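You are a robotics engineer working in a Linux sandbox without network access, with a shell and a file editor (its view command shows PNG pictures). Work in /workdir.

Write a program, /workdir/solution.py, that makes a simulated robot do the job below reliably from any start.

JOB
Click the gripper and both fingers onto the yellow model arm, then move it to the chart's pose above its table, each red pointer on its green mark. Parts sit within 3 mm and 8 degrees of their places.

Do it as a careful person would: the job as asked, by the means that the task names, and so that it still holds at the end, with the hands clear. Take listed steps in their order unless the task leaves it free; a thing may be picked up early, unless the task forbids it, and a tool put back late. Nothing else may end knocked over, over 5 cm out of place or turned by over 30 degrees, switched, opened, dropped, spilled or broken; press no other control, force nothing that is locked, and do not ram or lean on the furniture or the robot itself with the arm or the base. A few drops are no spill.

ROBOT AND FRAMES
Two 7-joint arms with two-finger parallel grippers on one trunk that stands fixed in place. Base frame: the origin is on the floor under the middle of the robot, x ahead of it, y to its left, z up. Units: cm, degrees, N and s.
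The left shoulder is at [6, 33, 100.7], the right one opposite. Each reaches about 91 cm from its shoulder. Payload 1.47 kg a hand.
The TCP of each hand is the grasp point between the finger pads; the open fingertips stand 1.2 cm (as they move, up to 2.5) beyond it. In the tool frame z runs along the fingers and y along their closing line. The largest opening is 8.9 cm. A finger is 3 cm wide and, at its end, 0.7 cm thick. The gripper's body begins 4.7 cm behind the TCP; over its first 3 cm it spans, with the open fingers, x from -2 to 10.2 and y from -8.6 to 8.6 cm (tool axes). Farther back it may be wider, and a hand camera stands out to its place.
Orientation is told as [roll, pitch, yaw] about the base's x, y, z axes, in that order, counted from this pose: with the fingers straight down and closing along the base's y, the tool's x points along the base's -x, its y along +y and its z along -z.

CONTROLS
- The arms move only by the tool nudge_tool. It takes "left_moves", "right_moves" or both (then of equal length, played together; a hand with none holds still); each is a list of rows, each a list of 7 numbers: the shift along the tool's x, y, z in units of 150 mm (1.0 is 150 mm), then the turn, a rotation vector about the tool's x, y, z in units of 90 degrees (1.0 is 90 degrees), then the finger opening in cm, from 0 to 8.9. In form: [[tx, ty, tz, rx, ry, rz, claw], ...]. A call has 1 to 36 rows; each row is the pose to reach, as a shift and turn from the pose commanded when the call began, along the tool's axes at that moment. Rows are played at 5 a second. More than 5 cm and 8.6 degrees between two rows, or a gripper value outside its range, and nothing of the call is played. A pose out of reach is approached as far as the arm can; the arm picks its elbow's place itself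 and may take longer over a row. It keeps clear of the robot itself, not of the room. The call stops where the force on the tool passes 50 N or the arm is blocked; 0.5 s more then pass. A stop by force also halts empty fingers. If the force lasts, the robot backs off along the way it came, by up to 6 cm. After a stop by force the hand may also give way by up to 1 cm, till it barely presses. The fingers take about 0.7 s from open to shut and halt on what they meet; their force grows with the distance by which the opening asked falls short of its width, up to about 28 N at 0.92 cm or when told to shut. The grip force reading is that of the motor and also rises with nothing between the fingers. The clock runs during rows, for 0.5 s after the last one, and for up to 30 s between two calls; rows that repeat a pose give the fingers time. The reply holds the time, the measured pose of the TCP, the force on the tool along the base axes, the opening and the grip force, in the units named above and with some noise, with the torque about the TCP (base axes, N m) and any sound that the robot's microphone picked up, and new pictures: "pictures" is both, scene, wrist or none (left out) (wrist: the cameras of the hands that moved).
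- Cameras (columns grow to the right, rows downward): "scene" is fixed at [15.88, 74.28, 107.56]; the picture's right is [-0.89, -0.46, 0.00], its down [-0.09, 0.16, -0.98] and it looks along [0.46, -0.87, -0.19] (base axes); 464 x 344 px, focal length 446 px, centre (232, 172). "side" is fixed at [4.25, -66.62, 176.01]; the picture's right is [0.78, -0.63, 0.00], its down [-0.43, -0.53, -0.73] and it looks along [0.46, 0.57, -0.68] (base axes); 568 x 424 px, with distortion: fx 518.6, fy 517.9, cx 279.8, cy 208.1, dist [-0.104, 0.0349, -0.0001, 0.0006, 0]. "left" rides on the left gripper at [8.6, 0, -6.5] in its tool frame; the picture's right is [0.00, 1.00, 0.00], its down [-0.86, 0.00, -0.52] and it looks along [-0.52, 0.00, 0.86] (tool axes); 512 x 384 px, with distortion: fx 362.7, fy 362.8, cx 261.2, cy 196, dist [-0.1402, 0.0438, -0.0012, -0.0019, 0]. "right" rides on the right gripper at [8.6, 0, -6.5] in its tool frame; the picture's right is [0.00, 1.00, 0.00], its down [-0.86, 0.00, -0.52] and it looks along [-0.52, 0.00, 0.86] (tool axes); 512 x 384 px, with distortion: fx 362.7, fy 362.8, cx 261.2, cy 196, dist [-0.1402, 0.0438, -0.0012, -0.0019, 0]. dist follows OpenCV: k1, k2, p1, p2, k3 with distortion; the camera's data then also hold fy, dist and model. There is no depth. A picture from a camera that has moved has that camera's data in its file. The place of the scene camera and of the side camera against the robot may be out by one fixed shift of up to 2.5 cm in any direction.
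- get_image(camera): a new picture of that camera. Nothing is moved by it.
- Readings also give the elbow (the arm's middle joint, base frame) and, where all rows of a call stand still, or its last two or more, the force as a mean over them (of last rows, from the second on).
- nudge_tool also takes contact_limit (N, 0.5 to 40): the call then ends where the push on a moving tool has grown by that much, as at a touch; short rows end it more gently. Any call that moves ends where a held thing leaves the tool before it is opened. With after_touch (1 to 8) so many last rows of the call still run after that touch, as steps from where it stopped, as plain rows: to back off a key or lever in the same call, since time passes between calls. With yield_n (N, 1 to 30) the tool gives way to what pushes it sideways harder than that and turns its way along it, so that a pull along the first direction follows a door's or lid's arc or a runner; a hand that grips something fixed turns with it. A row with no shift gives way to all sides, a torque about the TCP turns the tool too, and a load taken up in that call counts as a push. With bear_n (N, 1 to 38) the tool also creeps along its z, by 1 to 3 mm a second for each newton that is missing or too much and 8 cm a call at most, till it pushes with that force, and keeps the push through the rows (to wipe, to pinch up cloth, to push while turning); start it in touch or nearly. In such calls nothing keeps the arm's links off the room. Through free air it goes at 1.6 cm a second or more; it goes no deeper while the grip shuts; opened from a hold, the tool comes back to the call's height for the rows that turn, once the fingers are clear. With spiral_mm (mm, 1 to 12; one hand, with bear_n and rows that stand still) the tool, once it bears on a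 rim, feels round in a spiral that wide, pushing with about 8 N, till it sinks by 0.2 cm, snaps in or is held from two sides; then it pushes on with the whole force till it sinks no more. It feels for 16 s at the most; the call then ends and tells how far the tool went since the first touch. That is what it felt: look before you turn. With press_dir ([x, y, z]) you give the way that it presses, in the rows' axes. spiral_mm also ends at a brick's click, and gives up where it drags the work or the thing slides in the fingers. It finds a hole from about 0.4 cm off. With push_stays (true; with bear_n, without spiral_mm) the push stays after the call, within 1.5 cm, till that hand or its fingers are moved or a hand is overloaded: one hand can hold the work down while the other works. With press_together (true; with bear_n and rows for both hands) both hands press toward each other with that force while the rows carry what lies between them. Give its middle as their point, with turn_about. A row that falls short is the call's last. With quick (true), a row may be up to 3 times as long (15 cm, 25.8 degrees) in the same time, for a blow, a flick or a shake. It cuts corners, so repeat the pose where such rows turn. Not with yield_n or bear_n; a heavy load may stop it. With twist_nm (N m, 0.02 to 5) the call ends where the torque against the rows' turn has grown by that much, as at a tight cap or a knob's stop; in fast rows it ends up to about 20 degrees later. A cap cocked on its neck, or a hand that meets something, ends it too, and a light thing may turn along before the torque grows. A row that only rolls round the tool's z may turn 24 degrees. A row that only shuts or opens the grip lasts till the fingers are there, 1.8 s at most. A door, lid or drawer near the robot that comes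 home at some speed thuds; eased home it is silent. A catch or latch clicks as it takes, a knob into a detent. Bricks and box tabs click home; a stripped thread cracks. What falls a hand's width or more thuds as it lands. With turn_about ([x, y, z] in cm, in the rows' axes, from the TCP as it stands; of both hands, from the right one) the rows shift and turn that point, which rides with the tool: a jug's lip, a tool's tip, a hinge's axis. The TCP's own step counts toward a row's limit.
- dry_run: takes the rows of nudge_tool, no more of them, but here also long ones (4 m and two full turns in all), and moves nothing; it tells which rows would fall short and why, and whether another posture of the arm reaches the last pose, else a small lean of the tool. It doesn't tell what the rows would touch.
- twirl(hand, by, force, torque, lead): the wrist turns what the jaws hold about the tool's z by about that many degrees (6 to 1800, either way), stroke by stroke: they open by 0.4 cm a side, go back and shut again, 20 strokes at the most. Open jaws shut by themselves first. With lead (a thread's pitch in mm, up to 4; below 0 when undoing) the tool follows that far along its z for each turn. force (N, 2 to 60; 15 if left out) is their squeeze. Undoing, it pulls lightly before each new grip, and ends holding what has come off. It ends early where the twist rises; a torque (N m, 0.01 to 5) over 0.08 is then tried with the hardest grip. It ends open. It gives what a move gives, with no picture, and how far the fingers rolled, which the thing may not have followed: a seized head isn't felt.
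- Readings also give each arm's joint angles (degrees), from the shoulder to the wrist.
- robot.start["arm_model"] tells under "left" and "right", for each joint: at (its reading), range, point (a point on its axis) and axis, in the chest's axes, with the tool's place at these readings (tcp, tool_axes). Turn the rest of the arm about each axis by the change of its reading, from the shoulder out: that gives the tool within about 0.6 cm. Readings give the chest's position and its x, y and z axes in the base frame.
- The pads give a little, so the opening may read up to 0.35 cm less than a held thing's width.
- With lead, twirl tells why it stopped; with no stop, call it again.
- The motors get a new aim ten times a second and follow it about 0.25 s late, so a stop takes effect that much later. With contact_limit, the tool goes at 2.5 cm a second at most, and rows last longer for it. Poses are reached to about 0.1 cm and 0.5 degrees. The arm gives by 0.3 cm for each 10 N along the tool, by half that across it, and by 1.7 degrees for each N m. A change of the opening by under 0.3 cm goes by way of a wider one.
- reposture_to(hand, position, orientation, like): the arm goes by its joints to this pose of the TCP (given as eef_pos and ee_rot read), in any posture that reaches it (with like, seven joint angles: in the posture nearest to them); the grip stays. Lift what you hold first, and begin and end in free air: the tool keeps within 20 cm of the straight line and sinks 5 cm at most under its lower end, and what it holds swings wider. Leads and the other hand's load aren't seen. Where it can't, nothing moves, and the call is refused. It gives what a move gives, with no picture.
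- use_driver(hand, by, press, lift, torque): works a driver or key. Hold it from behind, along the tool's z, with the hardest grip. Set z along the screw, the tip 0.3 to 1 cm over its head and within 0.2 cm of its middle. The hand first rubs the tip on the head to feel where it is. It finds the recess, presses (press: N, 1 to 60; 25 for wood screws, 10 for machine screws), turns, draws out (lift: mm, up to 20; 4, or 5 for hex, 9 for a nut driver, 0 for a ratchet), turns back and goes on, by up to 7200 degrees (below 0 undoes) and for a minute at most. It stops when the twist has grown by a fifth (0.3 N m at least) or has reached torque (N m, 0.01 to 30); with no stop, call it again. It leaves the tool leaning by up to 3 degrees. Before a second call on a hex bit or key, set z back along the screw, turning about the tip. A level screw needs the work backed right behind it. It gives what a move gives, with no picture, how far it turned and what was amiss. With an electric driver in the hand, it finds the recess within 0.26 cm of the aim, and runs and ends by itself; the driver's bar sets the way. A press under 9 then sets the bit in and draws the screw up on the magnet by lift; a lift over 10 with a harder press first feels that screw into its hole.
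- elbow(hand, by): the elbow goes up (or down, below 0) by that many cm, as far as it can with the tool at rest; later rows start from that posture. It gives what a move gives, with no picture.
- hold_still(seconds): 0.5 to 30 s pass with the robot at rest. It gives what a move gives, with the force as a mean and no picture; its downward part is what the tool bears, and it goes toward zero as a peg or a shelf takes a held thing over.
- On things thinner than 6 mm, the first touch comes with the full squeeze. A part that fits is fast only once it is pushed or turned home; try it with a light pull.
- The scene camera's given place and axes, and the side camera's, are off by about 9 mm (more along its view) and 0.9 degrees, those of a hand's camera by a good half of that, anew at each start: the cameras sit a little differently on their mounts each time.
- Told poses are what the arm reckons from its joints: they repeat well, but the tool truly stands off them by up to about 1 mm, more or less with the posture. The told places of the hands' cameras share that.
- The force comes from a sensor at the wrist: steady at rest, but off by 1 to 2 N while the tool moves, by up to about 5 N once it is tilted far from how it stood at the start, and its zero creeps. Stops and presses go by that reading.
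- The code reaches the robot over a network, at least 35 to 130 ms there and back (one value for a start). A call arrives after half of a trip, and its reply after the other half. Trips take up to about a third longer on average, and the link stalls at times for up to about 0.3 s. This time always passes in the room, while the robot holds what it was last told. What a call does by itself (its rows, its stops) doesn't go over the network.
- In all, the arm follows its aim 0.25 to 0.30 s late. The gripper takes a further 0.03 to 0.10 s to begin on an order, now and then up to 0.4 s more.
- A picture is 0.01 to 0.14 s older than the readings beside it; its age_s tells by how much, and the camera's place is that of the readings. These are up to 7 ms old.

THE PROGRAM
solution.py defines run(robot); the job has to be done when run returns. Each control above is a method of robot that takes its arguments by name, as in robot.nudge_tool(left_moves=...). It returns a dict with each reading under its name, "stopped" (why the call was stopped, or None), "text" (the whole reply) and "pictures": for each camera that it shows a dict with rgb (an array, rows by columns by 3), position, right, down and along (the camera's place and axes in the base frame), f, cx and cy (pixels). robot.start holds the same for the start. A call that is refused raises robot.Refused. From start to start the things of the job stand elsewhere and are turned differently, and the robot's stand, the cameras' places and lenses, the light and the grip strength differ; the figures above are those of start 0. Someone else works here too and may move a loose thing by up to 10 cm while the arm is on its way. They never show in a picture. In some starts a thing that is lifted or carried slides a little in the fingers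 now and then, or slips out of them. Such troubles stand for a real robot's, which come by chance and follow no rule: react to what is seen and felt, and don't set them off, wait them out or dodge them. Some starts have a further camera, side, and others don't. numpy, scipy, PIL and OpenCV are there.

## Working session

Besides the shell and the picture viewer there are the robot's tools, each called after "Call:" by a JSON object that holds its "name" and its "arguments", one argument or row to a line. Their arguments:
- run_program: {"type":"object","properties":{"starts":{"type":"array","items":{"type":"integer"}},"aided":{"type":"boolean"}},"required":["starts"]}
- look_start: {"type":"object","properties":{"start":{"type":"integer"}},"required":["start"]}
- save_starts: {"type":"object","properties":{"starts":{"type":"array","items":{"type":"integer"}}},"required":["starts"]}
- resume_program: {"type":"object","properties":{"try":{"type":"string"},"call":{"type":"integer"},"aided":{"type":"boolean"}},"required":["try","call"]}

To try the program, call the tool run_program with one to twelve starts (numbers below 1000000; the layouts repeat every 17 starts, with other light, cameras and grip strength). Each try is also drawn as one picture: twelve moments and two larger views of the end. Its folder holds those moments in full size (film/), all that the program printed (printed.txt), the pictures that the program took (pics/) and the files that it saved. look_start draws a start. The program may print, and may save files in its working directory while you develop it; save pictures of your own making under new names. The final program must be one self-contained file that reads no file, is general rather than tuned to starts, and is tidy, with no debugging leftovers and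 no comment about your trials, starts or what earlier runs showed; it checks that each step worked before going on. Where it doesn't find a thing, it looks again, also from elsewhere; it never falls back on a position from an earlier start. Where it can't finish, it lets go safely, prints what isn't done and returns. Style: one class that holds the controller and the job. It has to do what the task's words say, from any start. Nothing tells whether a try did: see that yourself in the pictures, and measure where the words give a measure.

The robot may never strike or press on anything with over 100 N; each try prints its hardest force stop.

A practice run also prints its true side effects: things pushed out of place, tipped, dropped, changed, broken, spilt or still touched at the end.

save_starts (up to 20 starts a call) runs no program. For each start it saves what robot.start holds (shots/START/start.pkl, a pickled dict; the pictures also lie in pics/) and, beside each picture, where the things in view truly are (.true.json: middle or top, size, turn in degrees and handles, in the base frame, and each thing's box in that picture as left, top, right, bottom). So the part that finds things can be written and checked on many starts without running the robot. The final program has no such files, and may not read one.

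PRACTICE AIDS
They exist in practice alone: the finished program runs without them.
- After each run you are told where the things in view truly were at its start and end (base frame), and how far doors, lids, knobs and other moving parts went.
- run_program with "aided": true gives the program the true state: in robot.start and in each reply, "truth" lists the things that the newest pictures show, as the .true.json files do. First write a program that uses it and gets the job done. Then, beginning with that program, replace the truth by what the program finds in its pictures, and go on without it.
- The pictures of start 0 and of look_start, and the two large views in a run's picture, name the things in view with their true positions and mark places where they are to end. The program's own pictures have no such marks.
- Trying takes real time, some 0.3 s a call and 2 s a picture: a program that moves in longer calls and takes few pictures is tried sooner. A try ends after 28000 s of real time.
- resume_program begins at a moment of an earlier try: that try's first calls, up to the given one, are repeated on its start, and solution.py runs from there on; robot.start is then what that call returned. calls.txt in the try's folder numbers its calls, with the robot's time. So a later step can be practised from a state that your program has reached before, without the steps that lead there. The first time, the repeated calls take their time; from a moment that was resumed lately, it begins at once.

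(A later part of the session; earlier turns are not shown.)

View /workdir/runs/014_start6/film.png

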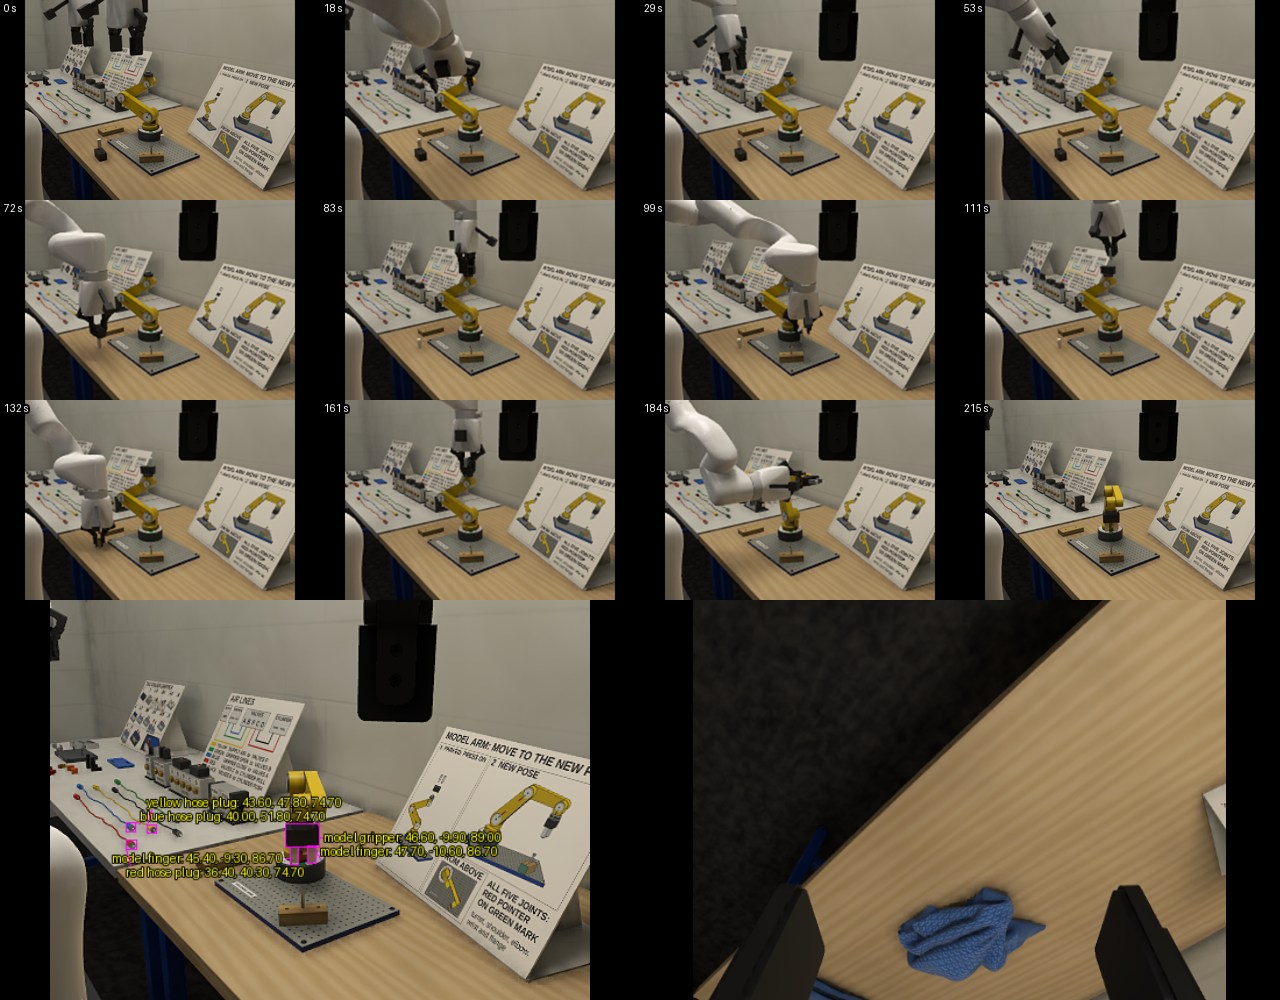

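```bash
cd /workdir/dev; cat src/d_cam.py src/d_edge.py
```

```text
# ---------------------------------------------------------------------------- pictures

def make_view(picture, hand=None, tool=None, opening=None):
    left, _, right = np.linalg.svd(np.column_stack([picture["right"], picture["down"], picture["along"]]))
    told = frame(picture["position"], left @ right)
    rgb = np.asarray(picture["rgb"], np.float32)
    return SimpleNamespace(
        rgb=rgb, log=np.log(rgb + 8), told=told, pose=told, hand=hand, tool=tool, opening=opening,
        focal=np.array([picture["f"], picture.get("fy", picture["f"])]),
        centre=np.array([picture["cx"], picture["cy"]]), dist=np.array(picture.get("dist", np.zeros(5)), float))


def project(view, points, pose=None):
    """Pixels of the points; those behind or far beside the camera land outside the picture."""
    pose = view.pose if pose is None else pose
    local = (np.asarray(points, float) - pose[:3, 3]) @ pose[:3, :3]
    depth = np.maximum(local[..., 2], 1e-3)
    x, y = np.clip(local[..., 0] / depth, -1.5, 1.5), np.clip(local[..., 1] / depth, -1.5, 1.5)
    k1, k2, p1, p2, k3 = view.dist
    r = x * x + y * y
    gain = 1 + r * (k1 + r * (k2 + r * k3))
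    bent = [x * gain + 2 * p1 * x * y + p2 * (r + 2 * x * x), y * gain + p1 * (r + 2 * y * y) + 2 * p2 * x * y]
    return np.stack(bent, -1) * view.focal + view.centre


def in_picture(view, pixels, border=2):
    height, width = view.rgb.shape[:2]
    return ((pixels >= border) & (pixels <= np.array([width, height]) - 1 - border)).all(-1)


def sample(image, pixels, mode=cv2.INTER_LINEAR):
    """The image's values at a 2-D array of pixel positions."""
    pixels = pixels.astype(np.float32)
    return cv2.remap(image, pixels[..., 0], pixels[..., 1], mode, borderMode=cv2.BORDER_REPLICATE)


def silhouette(view, solids, grow):
    """Mask of the pixels that the solids cover."""
    mask = np.zeros(view.rgb.shape[:2], np.uint8)
    for s in solids:
        points = surface([s], 1.5)
        points = points[apply(inv(view.pose), points)[:, 2] > 1]
        if len(points) > 2:
            cv2.fillConvexPoly(mask, cv2.convexHull(project(view, points).round().astype(np.int32)), 1)
    return cv2.dilate(mask, np.ones((2 * grow + 1,) * 2, np.uint8))


def own_fingers(view):
    solids = hand_solids(view.opening)
    return placed(view.tool, solids[:2] + solids[8:])


def plan_grid(low, high, cell, height):
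    """Points of a level grid; its rows run along x and its columns along y."""
    x, y = np.meshgrid(np.arange(low[0], high[0], cell), np.arange(low[1], high[1], cell), indexing="ij")
    return np.stack([x, y, np.full_like(x, height)], -1)


def from_above(view, grid, covered):
    """The log picture laid onto the grid, and where that is valid."""
    pixels = project(view, grid)
    valid = in_picture(view, pixels) & (sample(covered, pixels, cv2.INTER_NEAREST) == 0)
    return sample(view.log, pixels, cv2.INTER_CUBIC), valid


def blur(image, sigma):
    return cv2.GaussianBlur(image, (0, 0), sigma)


def warmth(log):
    return log[..., 0] - log[..., 2]


# ---------------------------------------------------------------------------- the pegboard

def dark_dots(view, height, low, high, covered):
    """Small round dark spots on the level plane at that height."""
    cell = 0.08
    grid = plan_grid(low, high, cell, height)
    image, valid = from_above(view, grid, covered)
    grey = image.mean(2)
    smooth = blur(grey, 1.7)
    xx, yy, xy = (cv2.Sobel(smooth, cv2.CV_32F, *order) for order in ((2, 0), (0, 2), (1, 1)))
    weaker = (xx + yy) / 2 - np.hypot((xx - yy) / 2, xy)
    depth = blur(grey, 4.0) - smooth
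    found = (depth == cv2.dilate(depth, np.ones((9, 9), np.uint8))) & (depth > 0.015) & (weaker > 0.25 * (xx + yy))
    found &= cv2.erode(valid.astype(np.uint8), np.ones((9, 9), np.uint8), borderValue=0) > 0
    rows, columns = np.nonzero(found)
    spots = grid[rows, columns]
    for axis, (dr, dc) in enumerate(((1, 0), (0, 1))):
        before, at, after = (depth[rows + k * dr, columns + k * dc] for k in (-1, 0, 1))
        spots[:, axis] += cell * (before - after) / (2 * (before - 2 * at + after) - 1e-9)
    return spots


def hole_lattice(spots):
    """The spots that lie on one square lattice of the board's pitch, and their indices in it."""
    if len(spots) < 30:
        return None
    flat = spots[:, :2]
    pairs = cKDTree(flat).query_pairs(1.14 * PITCH, output_type="ndarray")
    steps = (flat[pairs[:, 1]] - flat[pairs[:, 0]]) @ [1, 1j]
    pairs, steps = pairs[abs(steps) > 0.86 * PITCH], steps[abs(steps) > 0.86 * PITCH]
    if len(steps) < 30:
        return None
    fourth = (steps / abs(steps)) ** 4
    heading = max(np.exp(1j * np.linspace(0, 2 * np.pi, 36)), key=lambda h: (abs(fourth - h) < 0.4).sum())
    square = abs(fourth - heading) < 0.5
    step = np.median(abs(steps[square])) * np.exp(1j * np.angle(fourth[square].sum()) / 4)
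    links = np.bincount(pairs[square].ravel(), minlength=len(flat))
    support = [links[near].sum() for near in cKDTree(flat).query_ball_point(flat, 2.5 * PITCH)]
    seed = flat[np.argmax(support * (links >= 3))]
    index = ((flat - seed) @ [1, 1j]) / step
    index = np.c_[index.real, index.imag]
    for radius in (2.5, 4, 6, 9, 13, 26, 26):
        keep = (abs(index - index.round()).max(1) < 0.13) & (np.linalg.norm(index, axis=1) < radius) & (links >= 1)
        if keep.sum() < 8:
            return None
        terms = np.c_[flat - seed, np.ones(len(flat))]
        if radius > 6:
            terms = np.c_[terms, terms[:, :2] ** 2, terms[:, 0] * terms[:, 1]]
        index = terms @ np.linalg.lstsq(terms[keep], index[keep].round(), rcond=None)[0]
    keep = (abs(index - index.round()).max(1) < 0.1) & (links >= 2)
    return (spots[keep], index[keep].round().astype(int)) if keep.sum() >= 30 else None


def hole_points(index):
    return FIRST_HOLE + PITCH * np.c_[index, np.zeros(len(index))]


def fit_level_pose(local, seen):
    """The level pose that carries the local points onto the seen ones."""
    a, b = ((p[:, :2] - p[:, :2].mean(0)) @ [1, 1j] for p in (local, seen))
    pose = turn(Z, np.degrees(np.angle(np.vdot(a, b))))
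    pose[:3, 3] = (seen - apply(pose, local)).mean(0)
    return pose


def match_board(view, spots, index, covered):
    """Tries every way to lay the board over the lattice; gives the best one's pose and its score."""
    rim, outward = outline(BOARD, 1.0)
    rim = apply(BOARD.pose, rim + 0.5 * Z)
    probes = np.r_[rim - 0.45 * outward, rim + 1.5 * outward - Z]
    wanted = np.r_[-np.ones(len(rim)), np.ones(len(rim))]
    grey = np.median(warmth(sample(view.log, project(view, spots)[None])))
    best = (None, -1.0)
    for _ in range(4):
        index = index[:, ::-1] * [-1, 1]
        index = index - index.min(0)
        table = np.zeros(index.max(0) + 2 * np.array(HOLES), np.float32)
        table[tuple((index + HOLES).T)] = 1
        free = distance(hole_points(np.indices(HOLES).reshape(2, -1).T) + 0.2 * Z, FIXTURE).reshape(HOLES) > 0
        votes = cv2.matchTemplate(table, np.where(free, 1, -3).astype(np.float32), cv2.TM_CCORR)
        for place in np.argsort(-votes, axis=None)[:6]:
            local = index + HOLES - np.unravel_index(place, votes.shape)
            on = ((local >= 0) & (local < HOLES)).all(1)
            kit = fit_level_pose(hole_points(local[on]), spots[on])
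            points = apply(kit, probes)
            pixels = project(view, points)
            seen = in_picture(view, pixels) & (sample(covered, pixels[None], cv2.INTER_NEAREST)[0] == 0)
            seen &= ~hidden(view.pose[:3, 3], points, kit_solids(kit, PARKED))
            woody = np.clip((warmth(sample(view.log, pixels[None]))[0] - grey) / 0.15 - 1, -1, 1)
            score = votes.flat[place] / free.sum() * (woody * wanted)[seen].sum() / len(probes)
            if score > best[1]:
                best = (kit, score)
    return best


def board_holes(view, kit, joints):
    """The board's holes that the view shows, as points of the kit and as pixels."""
    covered = silhouette(view, own_fingers(view) + kit_solids(kit, joints), 3)
    corners = apply(kit @ BOARD.pose, outline(BOARD, 2.0)[0])
    lattice = hole_lattice(dark_dots(view, kit[2, 3], corners.min(0) - 1.5, corners.max(0) + 1.5, covered))
    if lattice is None:
        return None
    spots, index = lattice
    local = (apply(inv(kit), spots) - FIRST_HOLE)[:, :2] / PITCH
    index = min(((index @ np.linalg.matrix_power([[0, 1], [-1, 0]], k)) for k in range(4)),
                key=lambda turned: np.var(local - turned, axis=0).sum())
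    start = np.median(local - index, axis=0)
    options = [index + start.round().astype(int) + (i, j) for i in (-1, 0, 1) for j in (-1, 0, 1)]
    index = max(options, key=lambda option: ((option >= 0) & (option < HOLES)).all(1).sum()
                - 4 * np.abs(np.median(local - option, axis=0)).max())
    on = ((index >= 0) & (index < HOLES)).all(1)
    return hole_points(index[on]), project(view, spots[on])


def calibrate(sightings, kit):
    """The kit's pose and each hand camera's offset from its told place, from views of the board's holes."""
    def unpack(v):
        mounts = {hand: small_move(v[4 + 6 * k:10 + 6 * k]) for k, hand in enumerate(HANDS)}
        return kit @ small_move(np.r_[v[:3], 0, 0, v[3]]), mounts

    def errors(v):
        board, mounts = unpack(v)
        out = [v[4:16] / np.tile([0.4] * 3 + [0.5] * 3, 2)]
        for k, (view, points, pixels) in enumerate(sightings):
            wobble = v[16 + 6 * k:22 + 6 * k]
            miss = project(view, apply(board, points), view.told @ small_move(wobble) @ mounts[view.hand]) - pixels
            miss /= np.sqrt(1 + (miss ** 2).sum(1, keepdims=True) / softness ** 2) ** 0.5
            out += [miss.ravel() / 0.25, wobble / ([0.025] * 3 + [0.04] * 3)]
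        return np.concatenate(out)

    values = np.zeros(16 + 6 * len(sightings))
    for softness in (20.0, 0.4):
        values = least_squares(errors, values, method="lm", xtol=1e-4, ftol=1e-5).x
    return unpack(values)


# ---------------------------------------------------------------------------- fitting solids to pictures

def find_edges(view, pixels, normals, reach):
    """How far along its normal each pixel's best edge lies, and how clear that edge is (0 to 1)."""
    steps = np.arange(-reach - 1, reach + 1.01, 0.5)
    lines = pixels[:, None] + normals[:, None] * steps[:, None]
    along = normals[:, None, ::-1] * [-1, 1]
    profile = sum(sample(view.rgb, lines + side * along, cv2.INTER_CUBIC) for side in (-1.4, 0, 1.4)) / 3
    slope = np.linalg.norm(profile[:, 2:] - profile[:, :-2], axis=2)
    clarity = 1 - np.exp(-(slope[:, 1:-1] / (4 + 0.09 * profile[:, 2:-2].mean(2))) ** 2 / 2)
    clarity *= (slope[:, 1:-1] >= slope[:, :-2]) & (slope[:, 1:-1] > slope[:, 2:])
    best = np.argmax(clarity * slope[:, 1:-1] ** 0.3 * np.exp(-(steps[2:-2] / reach) ** 2), axis=1)
    rows = np.arange(len(pixels))
    before, at, after = (slope[rows, best + k] for k in range(3))
    between = np.clip((before - after) / (2 * (before - 2 * at + after) - 1e-6), -0.5, 0.5)
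    return steps[best + 2] + 0.5 * between, clarity[rows, best]


def shown_contours(view, solids, others):
    """The solids' edge points that the view shows: their solid's number, place in it, pixel and normal."""
    eye = view.pose[:3, 3]
    far = min(np.linalg.norm(s.pose[:3, 3] - eye) for s in solids)
    spacing = 0.1 * 2 ** np.round(np.log2(max(1.0, far / 12, max(s.half.max() for s in solids) / 2)))
    parts = [contours([s], eye, spacing) for s in solids]
    owners = np.concatenate([np.full(len(points), k) for k, (points, _) in enumerate(parts)])
    local = np.concatenate([apply(inv(s.pose), points) / s.half for s, (points, _) in zip(solids, parts)])
    points, directions = (np.concatenate(column) for column in zip(*parts))
    pixels = project(view, points)
    along = project(view, points + 0.02 * directions) - pixels
    keep = in_picture(view, pixels, 4) & (np.linalg.norm(along, axis=1) > 0.004 * view.focal[0] / far)
    keep[keep] = ~hidden(eye, points[keep], solids + others + own_fingers(view), 0.1)
    return owners[keep], local[keep], pixels[keep], unit(along[keep])[:, ::-1] * [-1, 1]


def fit_edges(views, model, spread, others=(), reaches=(6, 4, 2.5, 1.5, 1.5)):
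    """Fits the values of a model, which gives solids for them, to the edges in the views.

    The values start from zero and are expected within their spread. Gives them with each view's share of found edges.
    """
    values, spread = np.zeros(len(spread)), np.asarray(spread, float)
    for reach in reaches:
        trials = [model(values + 0.01 * nudge) for nudge in np.r_[[0 * spread], np.eye(len(spread))]]
        maps = np.array([[s.pose[:3] * [*s.half, 1] for s in solids] for solids in trials])
        slopes, offsets, weights, shares = [np.zeros((0, len(spread)))], [[]], [[]], []
        for view in views:
            owners, local, pixels, normals = shown_contours(view, trials[0], list(others))
            if len(owners) < 8:
                shares.append(np.nan)
                continue
            offset, clarity = find_edges(view, pixels, normals, reach)
            moved = np.einsum("tnij,nj->tni", maps[1:, owners], np.c_[local, np.ones(len(local))])
            slopes.append(((project(view, moved) - pixels) * normals).sum(2).T / 0.01)
            offsets.append(offset)
            weights.append(clarity * min(1.0, 150 / len(owners)))
            shares.append(np.mean(clarity * np.exp(-(offset / 1.2) ** 2)))
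        slopes, offsets, weights = np.concatenate(slopes), np.concatenate(offsets), np.concatenate(weights)
        step = 0 * values
        for _ in range(5):
            trust = weights / (1 + ((offsets - slopes @ step) / (0.4 * reach)) ** 2) ** 2
            step = np.linalg.solve((slopes.T * trust) @ slopes + np.diag(spread ** -2.0),
                                   (slopes.T * trust) @ offsets - values / spread ** 2)
        values = values + step
    return values, np.array(shares)
```

```bash
cd /workdir/dev; cat src/e_kin.py src/f_room.py src/g_find.py
```

```text
# ---------------------------------------------------------------------------- the robot's arms

FINGERS_DOWN = frame(axes=np.diag([-1.0, 1.0, -1.0]))


def make_chain(start, hand):
    model = start["arm_model"][hand]
    chest = frame(start["chest position"], np.transpose(start["chest axes"]))
    left, _, right = np.linalg.svd(np.transpose(model["tool_axes"]))
    axes = unit(model["axis"] @ chest[:3, :3].T)
    low, high = np.transpose(model["range"])
    return SimpleNamespace(axes=axes, skews=np.cross(np.eye(3), axes[:, None]), points=apply(chest, model["point"]),
                           at=np.array(model["at"]), low=low, high=high, tool=chest @ frame(model["tcp"], left @ right))


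def forward(chain, postures):
    """Tool poses, joint places and joint axes for a list of postures."""
    angles = np.radians(postures - chain.at)
    pose = np.tile(np.eye(4), (len(postures), 1, 1))
    points, axes = [], []
    for angle, axis, skew, point in zip(angles.T, chain.axes, chain.skews, chain.points):
        points.append(pose[:, :3, :3] @ point + pose[:, :3, 3])
        axes.append(pose[:, :3, :3] @ axis)
        spin = np.eye(3) + np.sin(angle)[:, None, None] * skew + (1 - np.cos(angle))[:, None, None] * (skew @ skew)
        pose[:, :3, :3] = pose[:, :3, :3] @ spin
        pose[:, :3, 3] = points[-1] - pose[:, :3, :3] @ point
    return pose @ chain.tool, np.stack(points, 1), np.stack(axes, 1)


def joint_step(chain, postures, goals, damping):
    """The least joint motion toward the goal poses, as the arm itself picks it; also the miss and the Jacobian."""
    tools, points, axes = forward(chain, postures)
    spin = goals[..., :3, :3] @ np.swapaxes(tools[:, :3, :3], 1, 2)
    sine = (spin[:, [2, 0, 1], [1, 2, 0]] - spin[:, [1, 2, 0], [2, 0, 1]]) / 2
    size = np.linalg.norm(sine, axis=1, keepdims=True) + 1e-9
    angle = np.arctan2(size, (np.trace(spin, axis1=1, axis2=2)[:, None] - 1) / 2)
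    miss = np.c_[(goals[..., :3, 3] - tools[:, :3, 3]) / 30, sine / size * angle]
    jacobian = np.concatenate([np.cross(axes, tools[:, None, :3, 3] - points) / 30, axes], 2)
    gram = np.swapaxes(jacobian, 1, 2) @ jacobian
    step = np.degrees(jacobian @ np.linalg.solve(gram + damping * np.eye(6), miss[..., None]))[..., 0]
    step *= np.minimum(1, 25 / (np.abs(step).max(1, keepdims=True) + 1e-9))
    return step, np.linalg.norm(miss, axis=1), gram


def strain(chain, postures, gram):
    """How awkward each posture is; infinite near a joint's end or where the arm is stretched or folded."""
    room = np.minimum(postures - chain.low, chain.high - postures)
    room[:, 3] = np.minimum(postures[:, 3] - 24, 180 - postures[:, 3])
    agility = np.sqrt(np.abs(np.linalg.eigvalsh(gram)[:, 0]))
    cost = (np.maximum(0, 40 - room) ** 2).sum(1) / 500 + np.maximum(0, 0.25 - agility) * 12
    cost += (postures[:, 2] / 90) ** 2 * 0.6
    return np.where((room.min(1) > 15) & (agility > 0.07) & (np.abs(postures[:, 2]) < 125), cost, np.inf)


def solve_postures(chain, goals, now):
    """Several postures for each goal pose, with their strain."""
    toward = goals[:, :3, 3] - 25 * goals[:, :3, 2] - chain.points[0]
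    heading = np.degrees(np.arctan2(toward[:, 1], toward[:, 0])) * chain.axes[0, 2]
    seeds = np.array([[swing, -abs(swing) / 3, -swing * 0.8, 110, roll, bend, 0]
                      for swing in (-40, 0, 40, 80) for roll, bend in ((0, 70), (-120, 60), (120, 60), (0, -40))], float)
    seeds = seeds + heading[:, None, None] * np.eye(7)[0]
    postures = np.concatenate([seeds, np.tile(now, (len(goals), 1, 1))], 1)
    count = postures.shape[1]
    postures, goals = postures.reshape(-1, 7), np.repeat(goals, count, 0)
    for k in range(26):
        step, miss, gram = joint_step(chain, postures, goals, 0.02 if k < 14 else 1e-4)
        postures = postures + step
        postures[:, ::2] = (postures[:, ::2] + 180) % 360 - 180
        postures[:, 1::2] = np.clip(postures[:, 1::2], chain.low[1::2] + [16, 40, 16], chain.high[1::2] - 16)
    cost = np.where(miss < 1e-3, strain(chain, postures, gram), np.inf)
    return postures.reshape(-1, count, 7), cost.reshape(-1, count)


def parking_posture(chain, now):
    """An easy posture with the hand raised beside its shoulder, clear of the table."""
    side = np.sign(chain.points[0, 1])
    goals = np.array([shift(24, side * 52, 114) @ turn(Z, yaw) @ FINGERS_DOWN for yaw in range(0, 360, 45)])
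    postures, costs = solve_postures(chain, goals, now)
    return postures.reshape(-1, 7)[np.argmin(costs + np.abs(postures - now).max(2) / 200)]


def follow(chain, postures, path):
    """The postures that the arm goes through along the path from each of these, and the worst strain."""
    trail, worst = [], np.zeros(len(postures))
    for goal in path:
        for _ in range(3):
            step, miss, gram = joint_step(chain, postures, goal, 1e-4)
            postures = postures + step
        worst = np.maximum(worst, np.where(miss < 2e-3, strain(chain, postures, gram), np.inf))
        trail.append(postures)
    return np.stack(trail, 1), worst


ARM_RADII = np.array([7.0, 7.0, 7.0, 7.5, 6.5, 6.0, 6.0, 6.0, 7.0, 5.5, 5.0])
HAND_BALLS = np.array([[0, 0, -12, 6.5], [0, 0, -5.5, 8.5], [0, 0, 0, 5.5], [8.5, 0, -8.5, 3.5]])


def arm_balls(chain, postures):
    """Centres of balls round the arm's links, from the shoulder to the hand, and their radii."""
    tools, points, axes = forward(chain, postures)
    shoulder, upper, elbow, wrist, last = (points[:, k] for k in (0, 2, 3, 4, 6))
    back = axes[:, 4] * np.sign(((elbow - wrist) * axes[:, 4]).sum(1, keepdims=True))
    arm = [shoulder + (upper - shoulder) * share for share in (0, 0.35, 0.7)] + [elbow]
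    arm += [wrist + back * far for far in (28, 21, 14, 7, 0)] + [last - 9.7 * tools[:, :3, 2], last - 4 * tools[:, :3, 2]]
    return np.concatenate([np.stack(arm, 1), apply(tools, HAND_BALLS[:, :3])], 1), np.r_[ARM_RADII, HAND_BALLS[:, 3]]


def straight(corners, step=3.0):
    """Postures along straight lines in joint space."""
    lines = [np.linspace(a, b, int(np.abs((b - a) * [1, 1, 1, 0.8, 0.6, 0.6, 0.3]).max() / step) + 2)
             for a, b in zip(corners, corners[1:])]
    return np.concatenate(lines)


# ---------------------------------------------------------------------------- the room round the kit

TABLE = 74.0
TALLEST = 27.5
GROUND_SPARE = 0.3  # The ground's height is known well, so a hand may come nearer to it than to other things.
MAP_CELL = 1.0
MAP = plan_grid((0, -100), (115, 100), MAP_CELL, TABLE)
# Per hand: where its camera stands, what it looks at (both in the kit's frame) and how it is rolled.
SURVEY = {
    "right": [((-27, -14, 36), (-8, -10, 0), -10), ((-22, -30, 36), (-9, -25, 0), -50),
              ((-9, -32, 30), (-5, -10, 0), 0), ((-13, -10, 34), (-8, -10, 0), -130), ((-26, 2, 26), (-7, -9, 0), -70)],
    "left": [((-28, 2, 34), (-10, -2, 0), 10), ((-14, 24, 31), (-5, 2, 0), -10), ((-8, 17, 35), (-1, 8, 0), 150),
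             ((-15, -3, 34), (-11, -4, 0), 130), ((-24, -14, 26), (-6, -5, 0), 70)]}


def disc(radius):
    return cv2.getStructuringElement(cv2.MORPH_ELLIPSE, (2 * radius + 1,) * 2)


def on_map(values, points):
    cells = np.clip(((points[..., :2] - MAP[0, 0, :2]) / MAP_CELL).round().astype(int), 0, np.array(MAP.shape[:2]) - 1)
    return values[cells[..., 0], cells[..., 1]]


def bare_table(view, kit, joints):
    """The cells of the map where the view shows plain wood."""
    covered = silhouette(view, own_fingers(view) + kit_solids(kit, joints), 3)
    image, valid = from_above(view, MAP, covered)
    board = valid & (distance(MAP, placed(kit, [BOARD])) < 0.01)
    if board.sum() < 30:
        return np.zeros(MAP.shape[:2], bool)
    tint = warmth(image) - np.median(warmth(image)[board])
    wood = valid & (tint > 0.25) & (tint < 1.0) & (image.mean(2) > np.median(image.mean(2)[board]) - 0.7)
    return cv2.morphologyEx(wood.astype(np.uint8), cv2.MORPH_OPEN, disc(2)) > 0


def room_heights(bare, front, left):
    """How high things may stand on each cell.

    Whatever is not known as bare rises from its edge more steeply than the leaning chart does, and upright at its sides.
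    """
    bare = cv2.morphologyEx((bare | (MAP[..., 0] < front)).astype(np.uint8), cv2.MORPH_CLOSE, disc(4))
    heights = np.minimum(TALLEST, 2.2 * MAP_CELL * cv2.distanceTransform(1 - bare, cv2.DIST_L2, 3))
    walls = cv2.dilate(heights * (MAP[..., 1] < left), np.ones((1, 19), np.uint8)) * (1 - bare)
    return np.maximum(heights, walls)


# ---------------------------------------------------------------------------- finding loose things

SEARCH_CELL = 0.14


def edge_field(views, grid):
    """The mean direction of the edges that the views show on a level grid, as doubled angles."""
    total, count = np.zeros(grid.shape[:2], np.complex64), np.zeros(grid.shape[:2], np.float32)
    size = grid.shape[1::-1]
    coarse = cv2.resize(grid, (size[0] // 6, size[1] // 6))
    for view in views:
        pixels = cv2.resize(project(view, coarse).astype(np.float32), size)
        valid = in_picture(view, pixels, 3) & (sample(view.covered, pixels, cv2.INTER_NEAREST) == 0)
        image = blur(sample(view.log, pixels), 0.6)
        along_x, along_y = (cv2.Sobel(image, cv2.CV_32F, *order, scale=0.25) for order in ((0, 1), (1, 0)))
        doubled = (along_x ** 2 - along_y ** 2).sum(2) + 2j * (along_x * along_y).sum(2)
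        total += valid * doubled / (abs(doubled) + 0.03)
        count += valid
    return total / (count + 0.7)


def rectangles(field, size, turns):
    """For each cell, how well a rectangle of that size fits there at best, and at which of the turns."""
    reach = int(np.hypot(*size) / 2 / SEARCH_CELL) + 3
    rim, normals = rounded_rectangle(size[0] / 2, size[1] / 2, 0.0, 0.05)
    weights = normals[:, :2] ** 2 / (normals[:, :2] ** 2).sum(0) @ [0.5, -0.5]
    scores = []
    for yaw in turns:
        kernel = np.zeros((2 * reach + 1,) * 2, np.float32)
        np.add.at(kernel, tuple((apply(turn(Z, yaw), rim)[:, :2] / SEARCH_CELL).round().astype(int).T + reach), weights)
        scores.append(cv2.filter2D((field * np.complex64(np.exp(-2j * np.radians(yaw)))).real, -1, kernel))
    return np.max(scores, 0), np.asarray(turns)[np.argmax(scores, 0)]


def guesses(views, kind, rest, low, high, level):
    """Likely poses of a thing that rests that way on a level between two corners, each with its merit."""
    pose = resting(kind, rest)
    size = 2 * np.abs(pose[:3, :3]) @ kind.solids[0].half
    grid = plan_grid(low - size.max(), high + size.max(), SEARCH_CELL, level + middle(kind, pose)[2] + size[2] / 2)
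    turns = np.arange(0, 90 if abs(size[0] - size[1]) < 0.2 else 180, 15 if size[:2].max() < 3 else 6)
    score, yaw = rectangles(edge_field(views, grid), size[:2], turns)
    peaks = (score == cv2.dilate(score, np.ones((13, 13), np.uint8))) & (score > 0.2)
    peaks &= ((grid[..., :2] >= low) & (grid[..., :2] <= high)).all(2)
    return [(merit, shift(x, y, level) @ turn(Z, angle) @ pose)
            for merit, (x, y, _), angle in zip(score[peaks], grid[peaks], yaw[peaks])]


def mean_share(shares):
    seen = shares[np.isfinite(shares)]
    return seen.mean() if len(seen) else np.nan


def refine(views, kind, pose, others, spread=(0.4, 0.4, 0.07, 10), reaches=(3, 2, 1.5)):
    """Slides and turns a resting thing till it fits the views; gives its pose and the share of its edges found."""
    centre = shift(*middle(kind, pose))

    def moved(v):
        return centre @ shift(*v[:3]) @ turn(Z, v[3]) @ inv(centre) @ pose

    values, shares = fit_edges(views, lambda v: drawn(kind, moved(v)), spread, others, reaches)
    return moved(values), mean_share(shares)


def colours_at(views, points, others):
    """The log colour at each point in each view; not a number where the view doesn't show it."""
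    colours = np.full((len(views), len(points), 3), np.nan)
    for view, row in zip(views, colours):
        pixels = project(view, points)
        seen = in_picture(view, pixels) & ~hidden(view.pose[:3, 3], points, others + own_fingers(view), 0.12)
        row[seen] = sample(view.log, pixels[None])[0][seen]
    return colours


def stands_out(views, kind, pose, others):
    """Whether the thing has the colour of its kind, compared with the ground round it."""
    inside = apply(pose @ kind.solids[0].pose, (np.indices((3, 3, 3)).reshape(3, -1).T - 1) * kind.solids[0].half * 0.6)
    ground = middle(kind, pose) + outline(cylinder(np.eye(4), kind.solids[0].half.max() + 2.5, 1), 1.0)[0]
    ground[:, 2] = lowest(drawn(kind, pose))
    own, near = (colours_at(views, points, solids).reshape(-1, 3)
                 for points, solids in ((inside, others), (ground, others + placed(pose, kind.solids))))
    if min(np.isfinite(own).sum(), np.isfinite(near).sum()) < 30:
        return False
    own, near = np.nanmedian(own, axis=0), np.nanmedian(near, axis=0)
    return (own.mean() < near.mean() - 0.35) == (kind is GRIPPER)


def openings_seen(views, pose, others):
    """How clearly the views show the gripper's two holes and its socket where that pose puts them."""
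    solids, total = others + placed(pose, GRIPPER.solids), 0.0
    for seat, (across, along) in [(seat, (0.7, 0.7)) for seat in FINGER_SEATS] + [(np.eye(4), (0.9, 1.3))]:
        spots = np.array([[1, 0, 0], [-1, 0, 0], [0, 1, 0], [0, -1, 0]]) * [across, along, 0]
        shade = colours_at(views, apply(pose @ seat, np.r_[0.2 * spots, spots]), solids).mean(2)
        shade = shade[np.isfinite(shade).all(1)]
        dips = np.abs(np.median(shade[:, 4:], axis=1) - np.median(shade[:, :4], axis=1))
        total += np.clip(dips - 0.1, -0.1, 0.2).sum() / (len(dips) + 1)
    return total


def settle(views, kind, pose, others):
    """Of the poses that fill the same box as this one, the one that the views bear out best, with its share."""
    centre = shift(*middle(kind, pose))
    yaws = range(0, 90, 30) if kind is FINGER and abs(pose[2, 2]) > 0.5 else (0,)
    turned = [centre @ turn(Z, yaw) @ inv(centre) @ pose for yaw in yaws]
    if kind is FINGER and abs(pose[2, 2]) < 0.5:
        turned.append(centre @ turn(Z, 180) @ inv(centre) @ pose)
    pose, share = max((refine(views, kind, option, others) for option in turned), key=lambda fit: np.nan_to_num(fit[1]))
    if kind is GRIPPER:
        body = kind.solids[0].pose
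        rolled = [pose @ body @ turn(Y, roll) @ inv(body) for roll in range(0, 360, 90)]
        pose, share = refine(views, kind, max(rolled, key=lambda option: openings_seen(views, option, others)), others)
    return pose, share


def green_marks(views, kit, joints, others):
    """For each joint, the turn that brings its pointer onto the green mark; not a number where none is seen."""
    angles, turns = np.arange(-180, 180, 2.0), []
    for link, centre, axis, pointer in DIALS:
        ring = centre + Rotation.from_rotvec(np.radians(angles)[:, None] * axis).apply(pointer)
        colours = colours_at(views, apply(link_frames(kit, joints)[link], ring), others)
        green = colours[..., 1] - colours[..., ::2].max(2) > 0.18
        share = green.sum(0) / (np.isfinite(colours[..., 0]).sum(0) + 0.5)
        peak = angles[np.argmax(sum(np.roll(share, k) for k in range(-4, 5)))]
        offsets = (angles - peak + 180) % 360 - 180
        share = share * (abs(offsets) < 22)
        turns.append(peak + offsets @ share / share.sum() if share.sum() > 1.5 else np.nan)
    return np.array(turns)
```

```bash
cd /workdir/dev; cat build.py devbase.py e9.py load.py
```

```text
import glob,sys
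src=''.join(open(f).read() for f in sorted(glob.glob('/workdir/dev/src/*.py')))
if len(sys.argv)>1:
    src+='\n\n'+open('/workdir/dev/devbase.py').read()+'\n\n'+open(sys.argv[1]).read()
else:
    src+='\n\ndef run(robot):\n    ModelArmJob(robot).run()\n'
open('/workdir/solution.py','w').write(src)
compile(src,'solution.py','exec'); print(len(src.split('\n')),'lines')
import pickle, time, traceback
np.set_printoptions(precision=2,suppress=True,linewidth=200)
class Spy:
    def __init__(s,r): s.r=r; s.start=r.start; s.Refused=r.Refused; s.truth=r.start.get('truth'); s.n=0; s.wait=0; s.log=open('log.txt','w')
    def say(s,*a): print(*a,file=s.log,flush=True)
    def __getattr__(s,name):
        def f(**k):
            t=time.time(); s.n+=1
            try: rep=getattr(s.r,name)(**k)
            except s.r.Refused as e: s.say('   [%d %s] REFUSED'%(s.n,name),str(e)[:150]); raise
            finally: s.wait+=time.time()-t
            if rep.get('truth'): s.truth=rep['truth']
            ex=[l[:130] for l in rep['text'].split('\n') if not l.startswith(('left_','right_','chest','t:','taken','left joints allow','right joints allow','stops so far')) and l]
            if ex: s.say('   [%d %s]'%(s.n,name),ex)
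            return rep
        return f
_refine,_fit,_settle=refine,fit_edges,settle
LAST=[None]
def fit_edges(*a,**k):
    r=_fit(*a,**k); LAST[0]=r; return r
class Dev(ModelArmJob):
    def __init__(s,robot):
        s.all=[]; s.t0=time.time(); s.tag=''
        super().__init__(Spy(robot)); s.say=s.robot.say
    def picture(s,hand):
        v=super().picture(hand); v.truth=s.robot.truth; v.q=s.posture(hand); v.call=s.robot.n; v.tag=s.tag; v.joints=s.joints.copy(); v.seated=list(s.seated)
        v.held=s.held and (s.held.kind.name,s.held.grip.copy()); v.loose=[(t.kind.name,t.pose.copy()) for t in s.loose]; s.all.append(v); return v
    def err(s,kind,pose):
        T=[t for t in s.robot.truth or [] if t['name'].endswith(kind.name)]
        if not T: return ''
        c=apply(pose,[0,0,1.1]) if kind is FINGER else middle(kind,pose)
        t=min(T,key=lambda t:np.linalg.norm(c-t['centre']))
        return 'err %s tilt %s/%.0f'%(c-t['centre'],t.get('tilt'),np.degrees(np.arccos(np.clip(pose[2,2],-1,1))))
    def tj(s):
        d={t['name'].split()[-1]:t['now'] for t in s.robot.truth or [] if 'now' in t}
        return [d.get(k) for k in('turret','boom','forearm','wrist','flange')]
    def dump(s,**more):
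        vs=[]
        for v in s.all:
            d={k:x for k,x in vars(v).items() if k not in('log','covered')}; d['rgb']=d['rgb'].astype(np.uint8); vs.append(d)
        pickle.dump(dict(views=vs,kit=s.kit,mounts=s.mounts,lens=s.lens,bare=s.bare,heights=s.heights,table=s.table,**more),open('dump.pkl','wb'))
        print('real %.0f s, robot %.0f s; calls %d, pics %d'%(time.time()-s.t0,s.robot.wait,s.robot.n,len(s.all)))
def _wrap(name,after):
    f=getattr(ModelArmJob,name)
    def g(s,*a,**k):
        old=s.tag; n0=s.robot.n; t0=time.time(); w0=s.robot.wait; pre=s.held and s.held.grip.copy()
        if name not in('measure_grip','measure_seat','choose','route','reach'): s.tag=name
        try: r=f(s,*a,**k)
        finally: s.tag=old
        m=after(s,r,pre,*a)
        if m is not None: s.say('%s [%d-%d v%d cpu %.0f]'%(name,n0,s.robot.n,len(s.all)-1,time.time()-t0-s.robot.wait+w0),m)
        return r
    setattr(Dev,name,g)
_wrap('survey',lambda s,r,p,*a:(s.kit[:3,3],len(r)))
_wrap('take_stock',lambda s,r,p,*a:' | '.join('%s %s z%.1f m%.2f %s'%(t.kind.name,t.pose[:2,3]-s.kit[:2,3],t.pose[2,2],t.merit,s.err(t.kind,t.pose)) for t in s.loose))
_wrap('read_goal',lambda s,r,p,*a:s.goal)
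_wrap('inspect',lambda s,r,p,*a:(s.joints,s.tj(),LAST[0][1],green_marks(r,s.kit,s.joints,s.obstacles())))
_wrap('pick',lambda s,r,p,c:(r,c[0].hand,'total %.1f lean %.0f open %.1f'%(c[0].total,np.degrees(np.arccos(np.clip(-c[0].path[0][2,2],-1,1))),c[0].opening),LAST[0][1],s.held and s.held.width))
_wrap('measure_grip',lambda s,r,p,v:('share %.2f'%r,difference(np.eye(4),s.held.grip@inv(p))[4:5],s.held.grip[:3,3]-p[:3,3],s.err(s.held.kind,v.tool@s.held.grip)))
_wrap('measure_seat',lambda s,r,p,v,i:(i,LAST[0]))
_wrap('seat',lambda s,r,p:s.seated)
_wrap('confirm',lambda s,r,p,v:(s.seated,LAST[0]))
_wrap('turn_joints',lambda s,r,p,*a:(r,s.joints,s.tj()))
_wrap('check',lambda s,r,p:r)
_wrap('forget_moved',lambda s,r,p,v:r or None)
for _n in('put_down','recover','search_near','find_again','shift_part'): _wrap(_n,lambda s,r,p,*a:'')
_wrap('route',lambda s,r,p,*a:'NO ROUTE' if r is None else None)
_wrap('look',lambda s,r,p,*a:'NO VIEW' if not r else None)
def run(robot):
    j=Dev(robot)
    try: j.run()
    finally: j.dump()
import glob,os,pickle,sys
_d=os.path.dirname(os.path.abspath(__file__))
_src=''.join(open(f).read() for f in sorted(glob.glob(_d+'/src/[a-y]_*.py')))
open('/workdir/tmp/_all.py','w').write(_src)
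exec(compile(_src,'/workdir/tmp/_all.py','exec'))
from PIL import Image
R0=np.diag([-1.,1.,-1.])
def toolpose(d,h): return frame(d[h+'_eef_pos'],Rotation.from_euler('xyz',d[h+'_ee_rot'],degrees=True).as_matrix()@R0)
def oldview(f):
    d=pickle.load(open(f,'rb')); h=list(d['pictures'])[0]
    return make_view(d['pictures'][h],h,toolpose(d['last'],h),d['last'][h+'_width'])
def startview(s,h):
    d=pickle.load(open(f'/workdir/shots/{s}/start.pkl','rb'))
    return make_view(d['pictures'][h],h,toolpose(d,h),d[h+'_width'])
def big(view,k=3,gain=1): return cv2.resize(np.clip(view.rgb*gain,0,255).astype(np.uint8),None,fx=k,fy=k,interpolation=cv2.INTER_CUBIC)
def dots(im,px,k=3,col=(255,0,0),r=1):
    for p in px: cv2.circle(im,tuple(int(v) for v in np.round((p+0.5)*k-0.5)),r,col,-1) if r else im.__setitem__((int(np.clip(round((p[1]+.5)*k-.5),0,im.shape[0]-1)),int(np.clip(round((p[0]+.5)*k-.5),0,im.shape[1]-1))),col)
def wire(im,view,solids,k=3,col=(255,0,0),occ=None,r=0):
    for s in solids:
        p,n=outline(s,0.1); P=[apply(s.pose,p+Z*s.half[2]*e) for e in(-1,1)]
        P=np.concatenate(P); P=P[~hidden(view.pose[:3,3],P,occ or solids,0.15)]
        px=project(view,P); dots(im,px[in_picture(view,px)],k,col,r)
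def save(ims,cols=2,f='/workdir/tmp/a.png'):
    H=max(i.shape[0] for i in ims);W=max(i.shape[1] for i in ims)
    S=np.zeros((H*((len(ims)+cols-1)//cols),W*cols,3),np.uint8)
    for k,i in enumerate(ims): S[k//cols*H:k//cols*H+i.shape[0],k%cols*W:k%cols*W+i.shape[1]]=i
    Image.fromarray(S).save(f)
def loaddump(d):
    D=pickle.load(open(d+'/dump.pkl','rb')); vs=[]
    for v in D['views']:
        v=SimpleNamespace(**v); v.rgb=v.rgb.astype(np.float32); v.log=np.log(v.rgb+8); v.pose=v.told@D['mounts'][v.hand]; vs.append(v)
    D['views']=vs; return SimpleNamespace(**D)
np.set_printoptions(precision=2,suppress=True,linewidth=200)
def rd(s): return sorted(glob.glob(f'/workdir/runs/009_start{s}')+glob.glob(f'/workdir/runs/01[01]_start{s}'))[0]
def trueP(D): return np.array([[t['pivot'] for v in D.views for t in v.truth if t['name']=='model arm boom'][0][:2]+[75.]][0])
def draw(im,view,solids,k=3,col=(255,0,0),occ=(),sp=0.12,r=0):
    p,_=contours(solids,view.pose[:3,3],sp); p=p[~hidden(view.pose[:3,3],p,list(solids)+list(occ),0.1)]
    px=project(view,p); dots(im,px[in_picture(view,px)],k,col,r)
def around(im,view,pt,w,h=None,k=3):
    h=h or w; c=((project(view,np.array(pt,float))+.5)*k).astype(int)
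    im=cv2.copyMakeBorder(im,h,h,w,w,cv2.BORDER_CONSTANT); c=np.clip(c,0,[im.shape[1]-2*w,im.shape[0]-2*h])
    return im[c[1]+h-h//2:c[1]+h+h//2,c[0]+w-w//2:c[0]+w+w//2]
def recal(s):
    D=loaddump(rd(s)); f=f'/workdir/tmp/cal{s}.pkl'
    if not os.path.exists(f):
        K=shift(*trueP(D)); S=[]
        for v in D.views:
            v.pose=v.told; h=board_holes(v,K,PARKED)
            if h and np.allclose(np.ptp(h[0],axis=0)[:2]/PITCH,np.array(HOLES)-1): S.append((v,*h))
        pickle.dump(calibrate(S,K),open(f,'wb'))
    D.kit,D.mounts=pickle.load(open(f,'rb'))
    for v in D.views: v.pose=v.told@D.mounts[v.hand]
    return D
```

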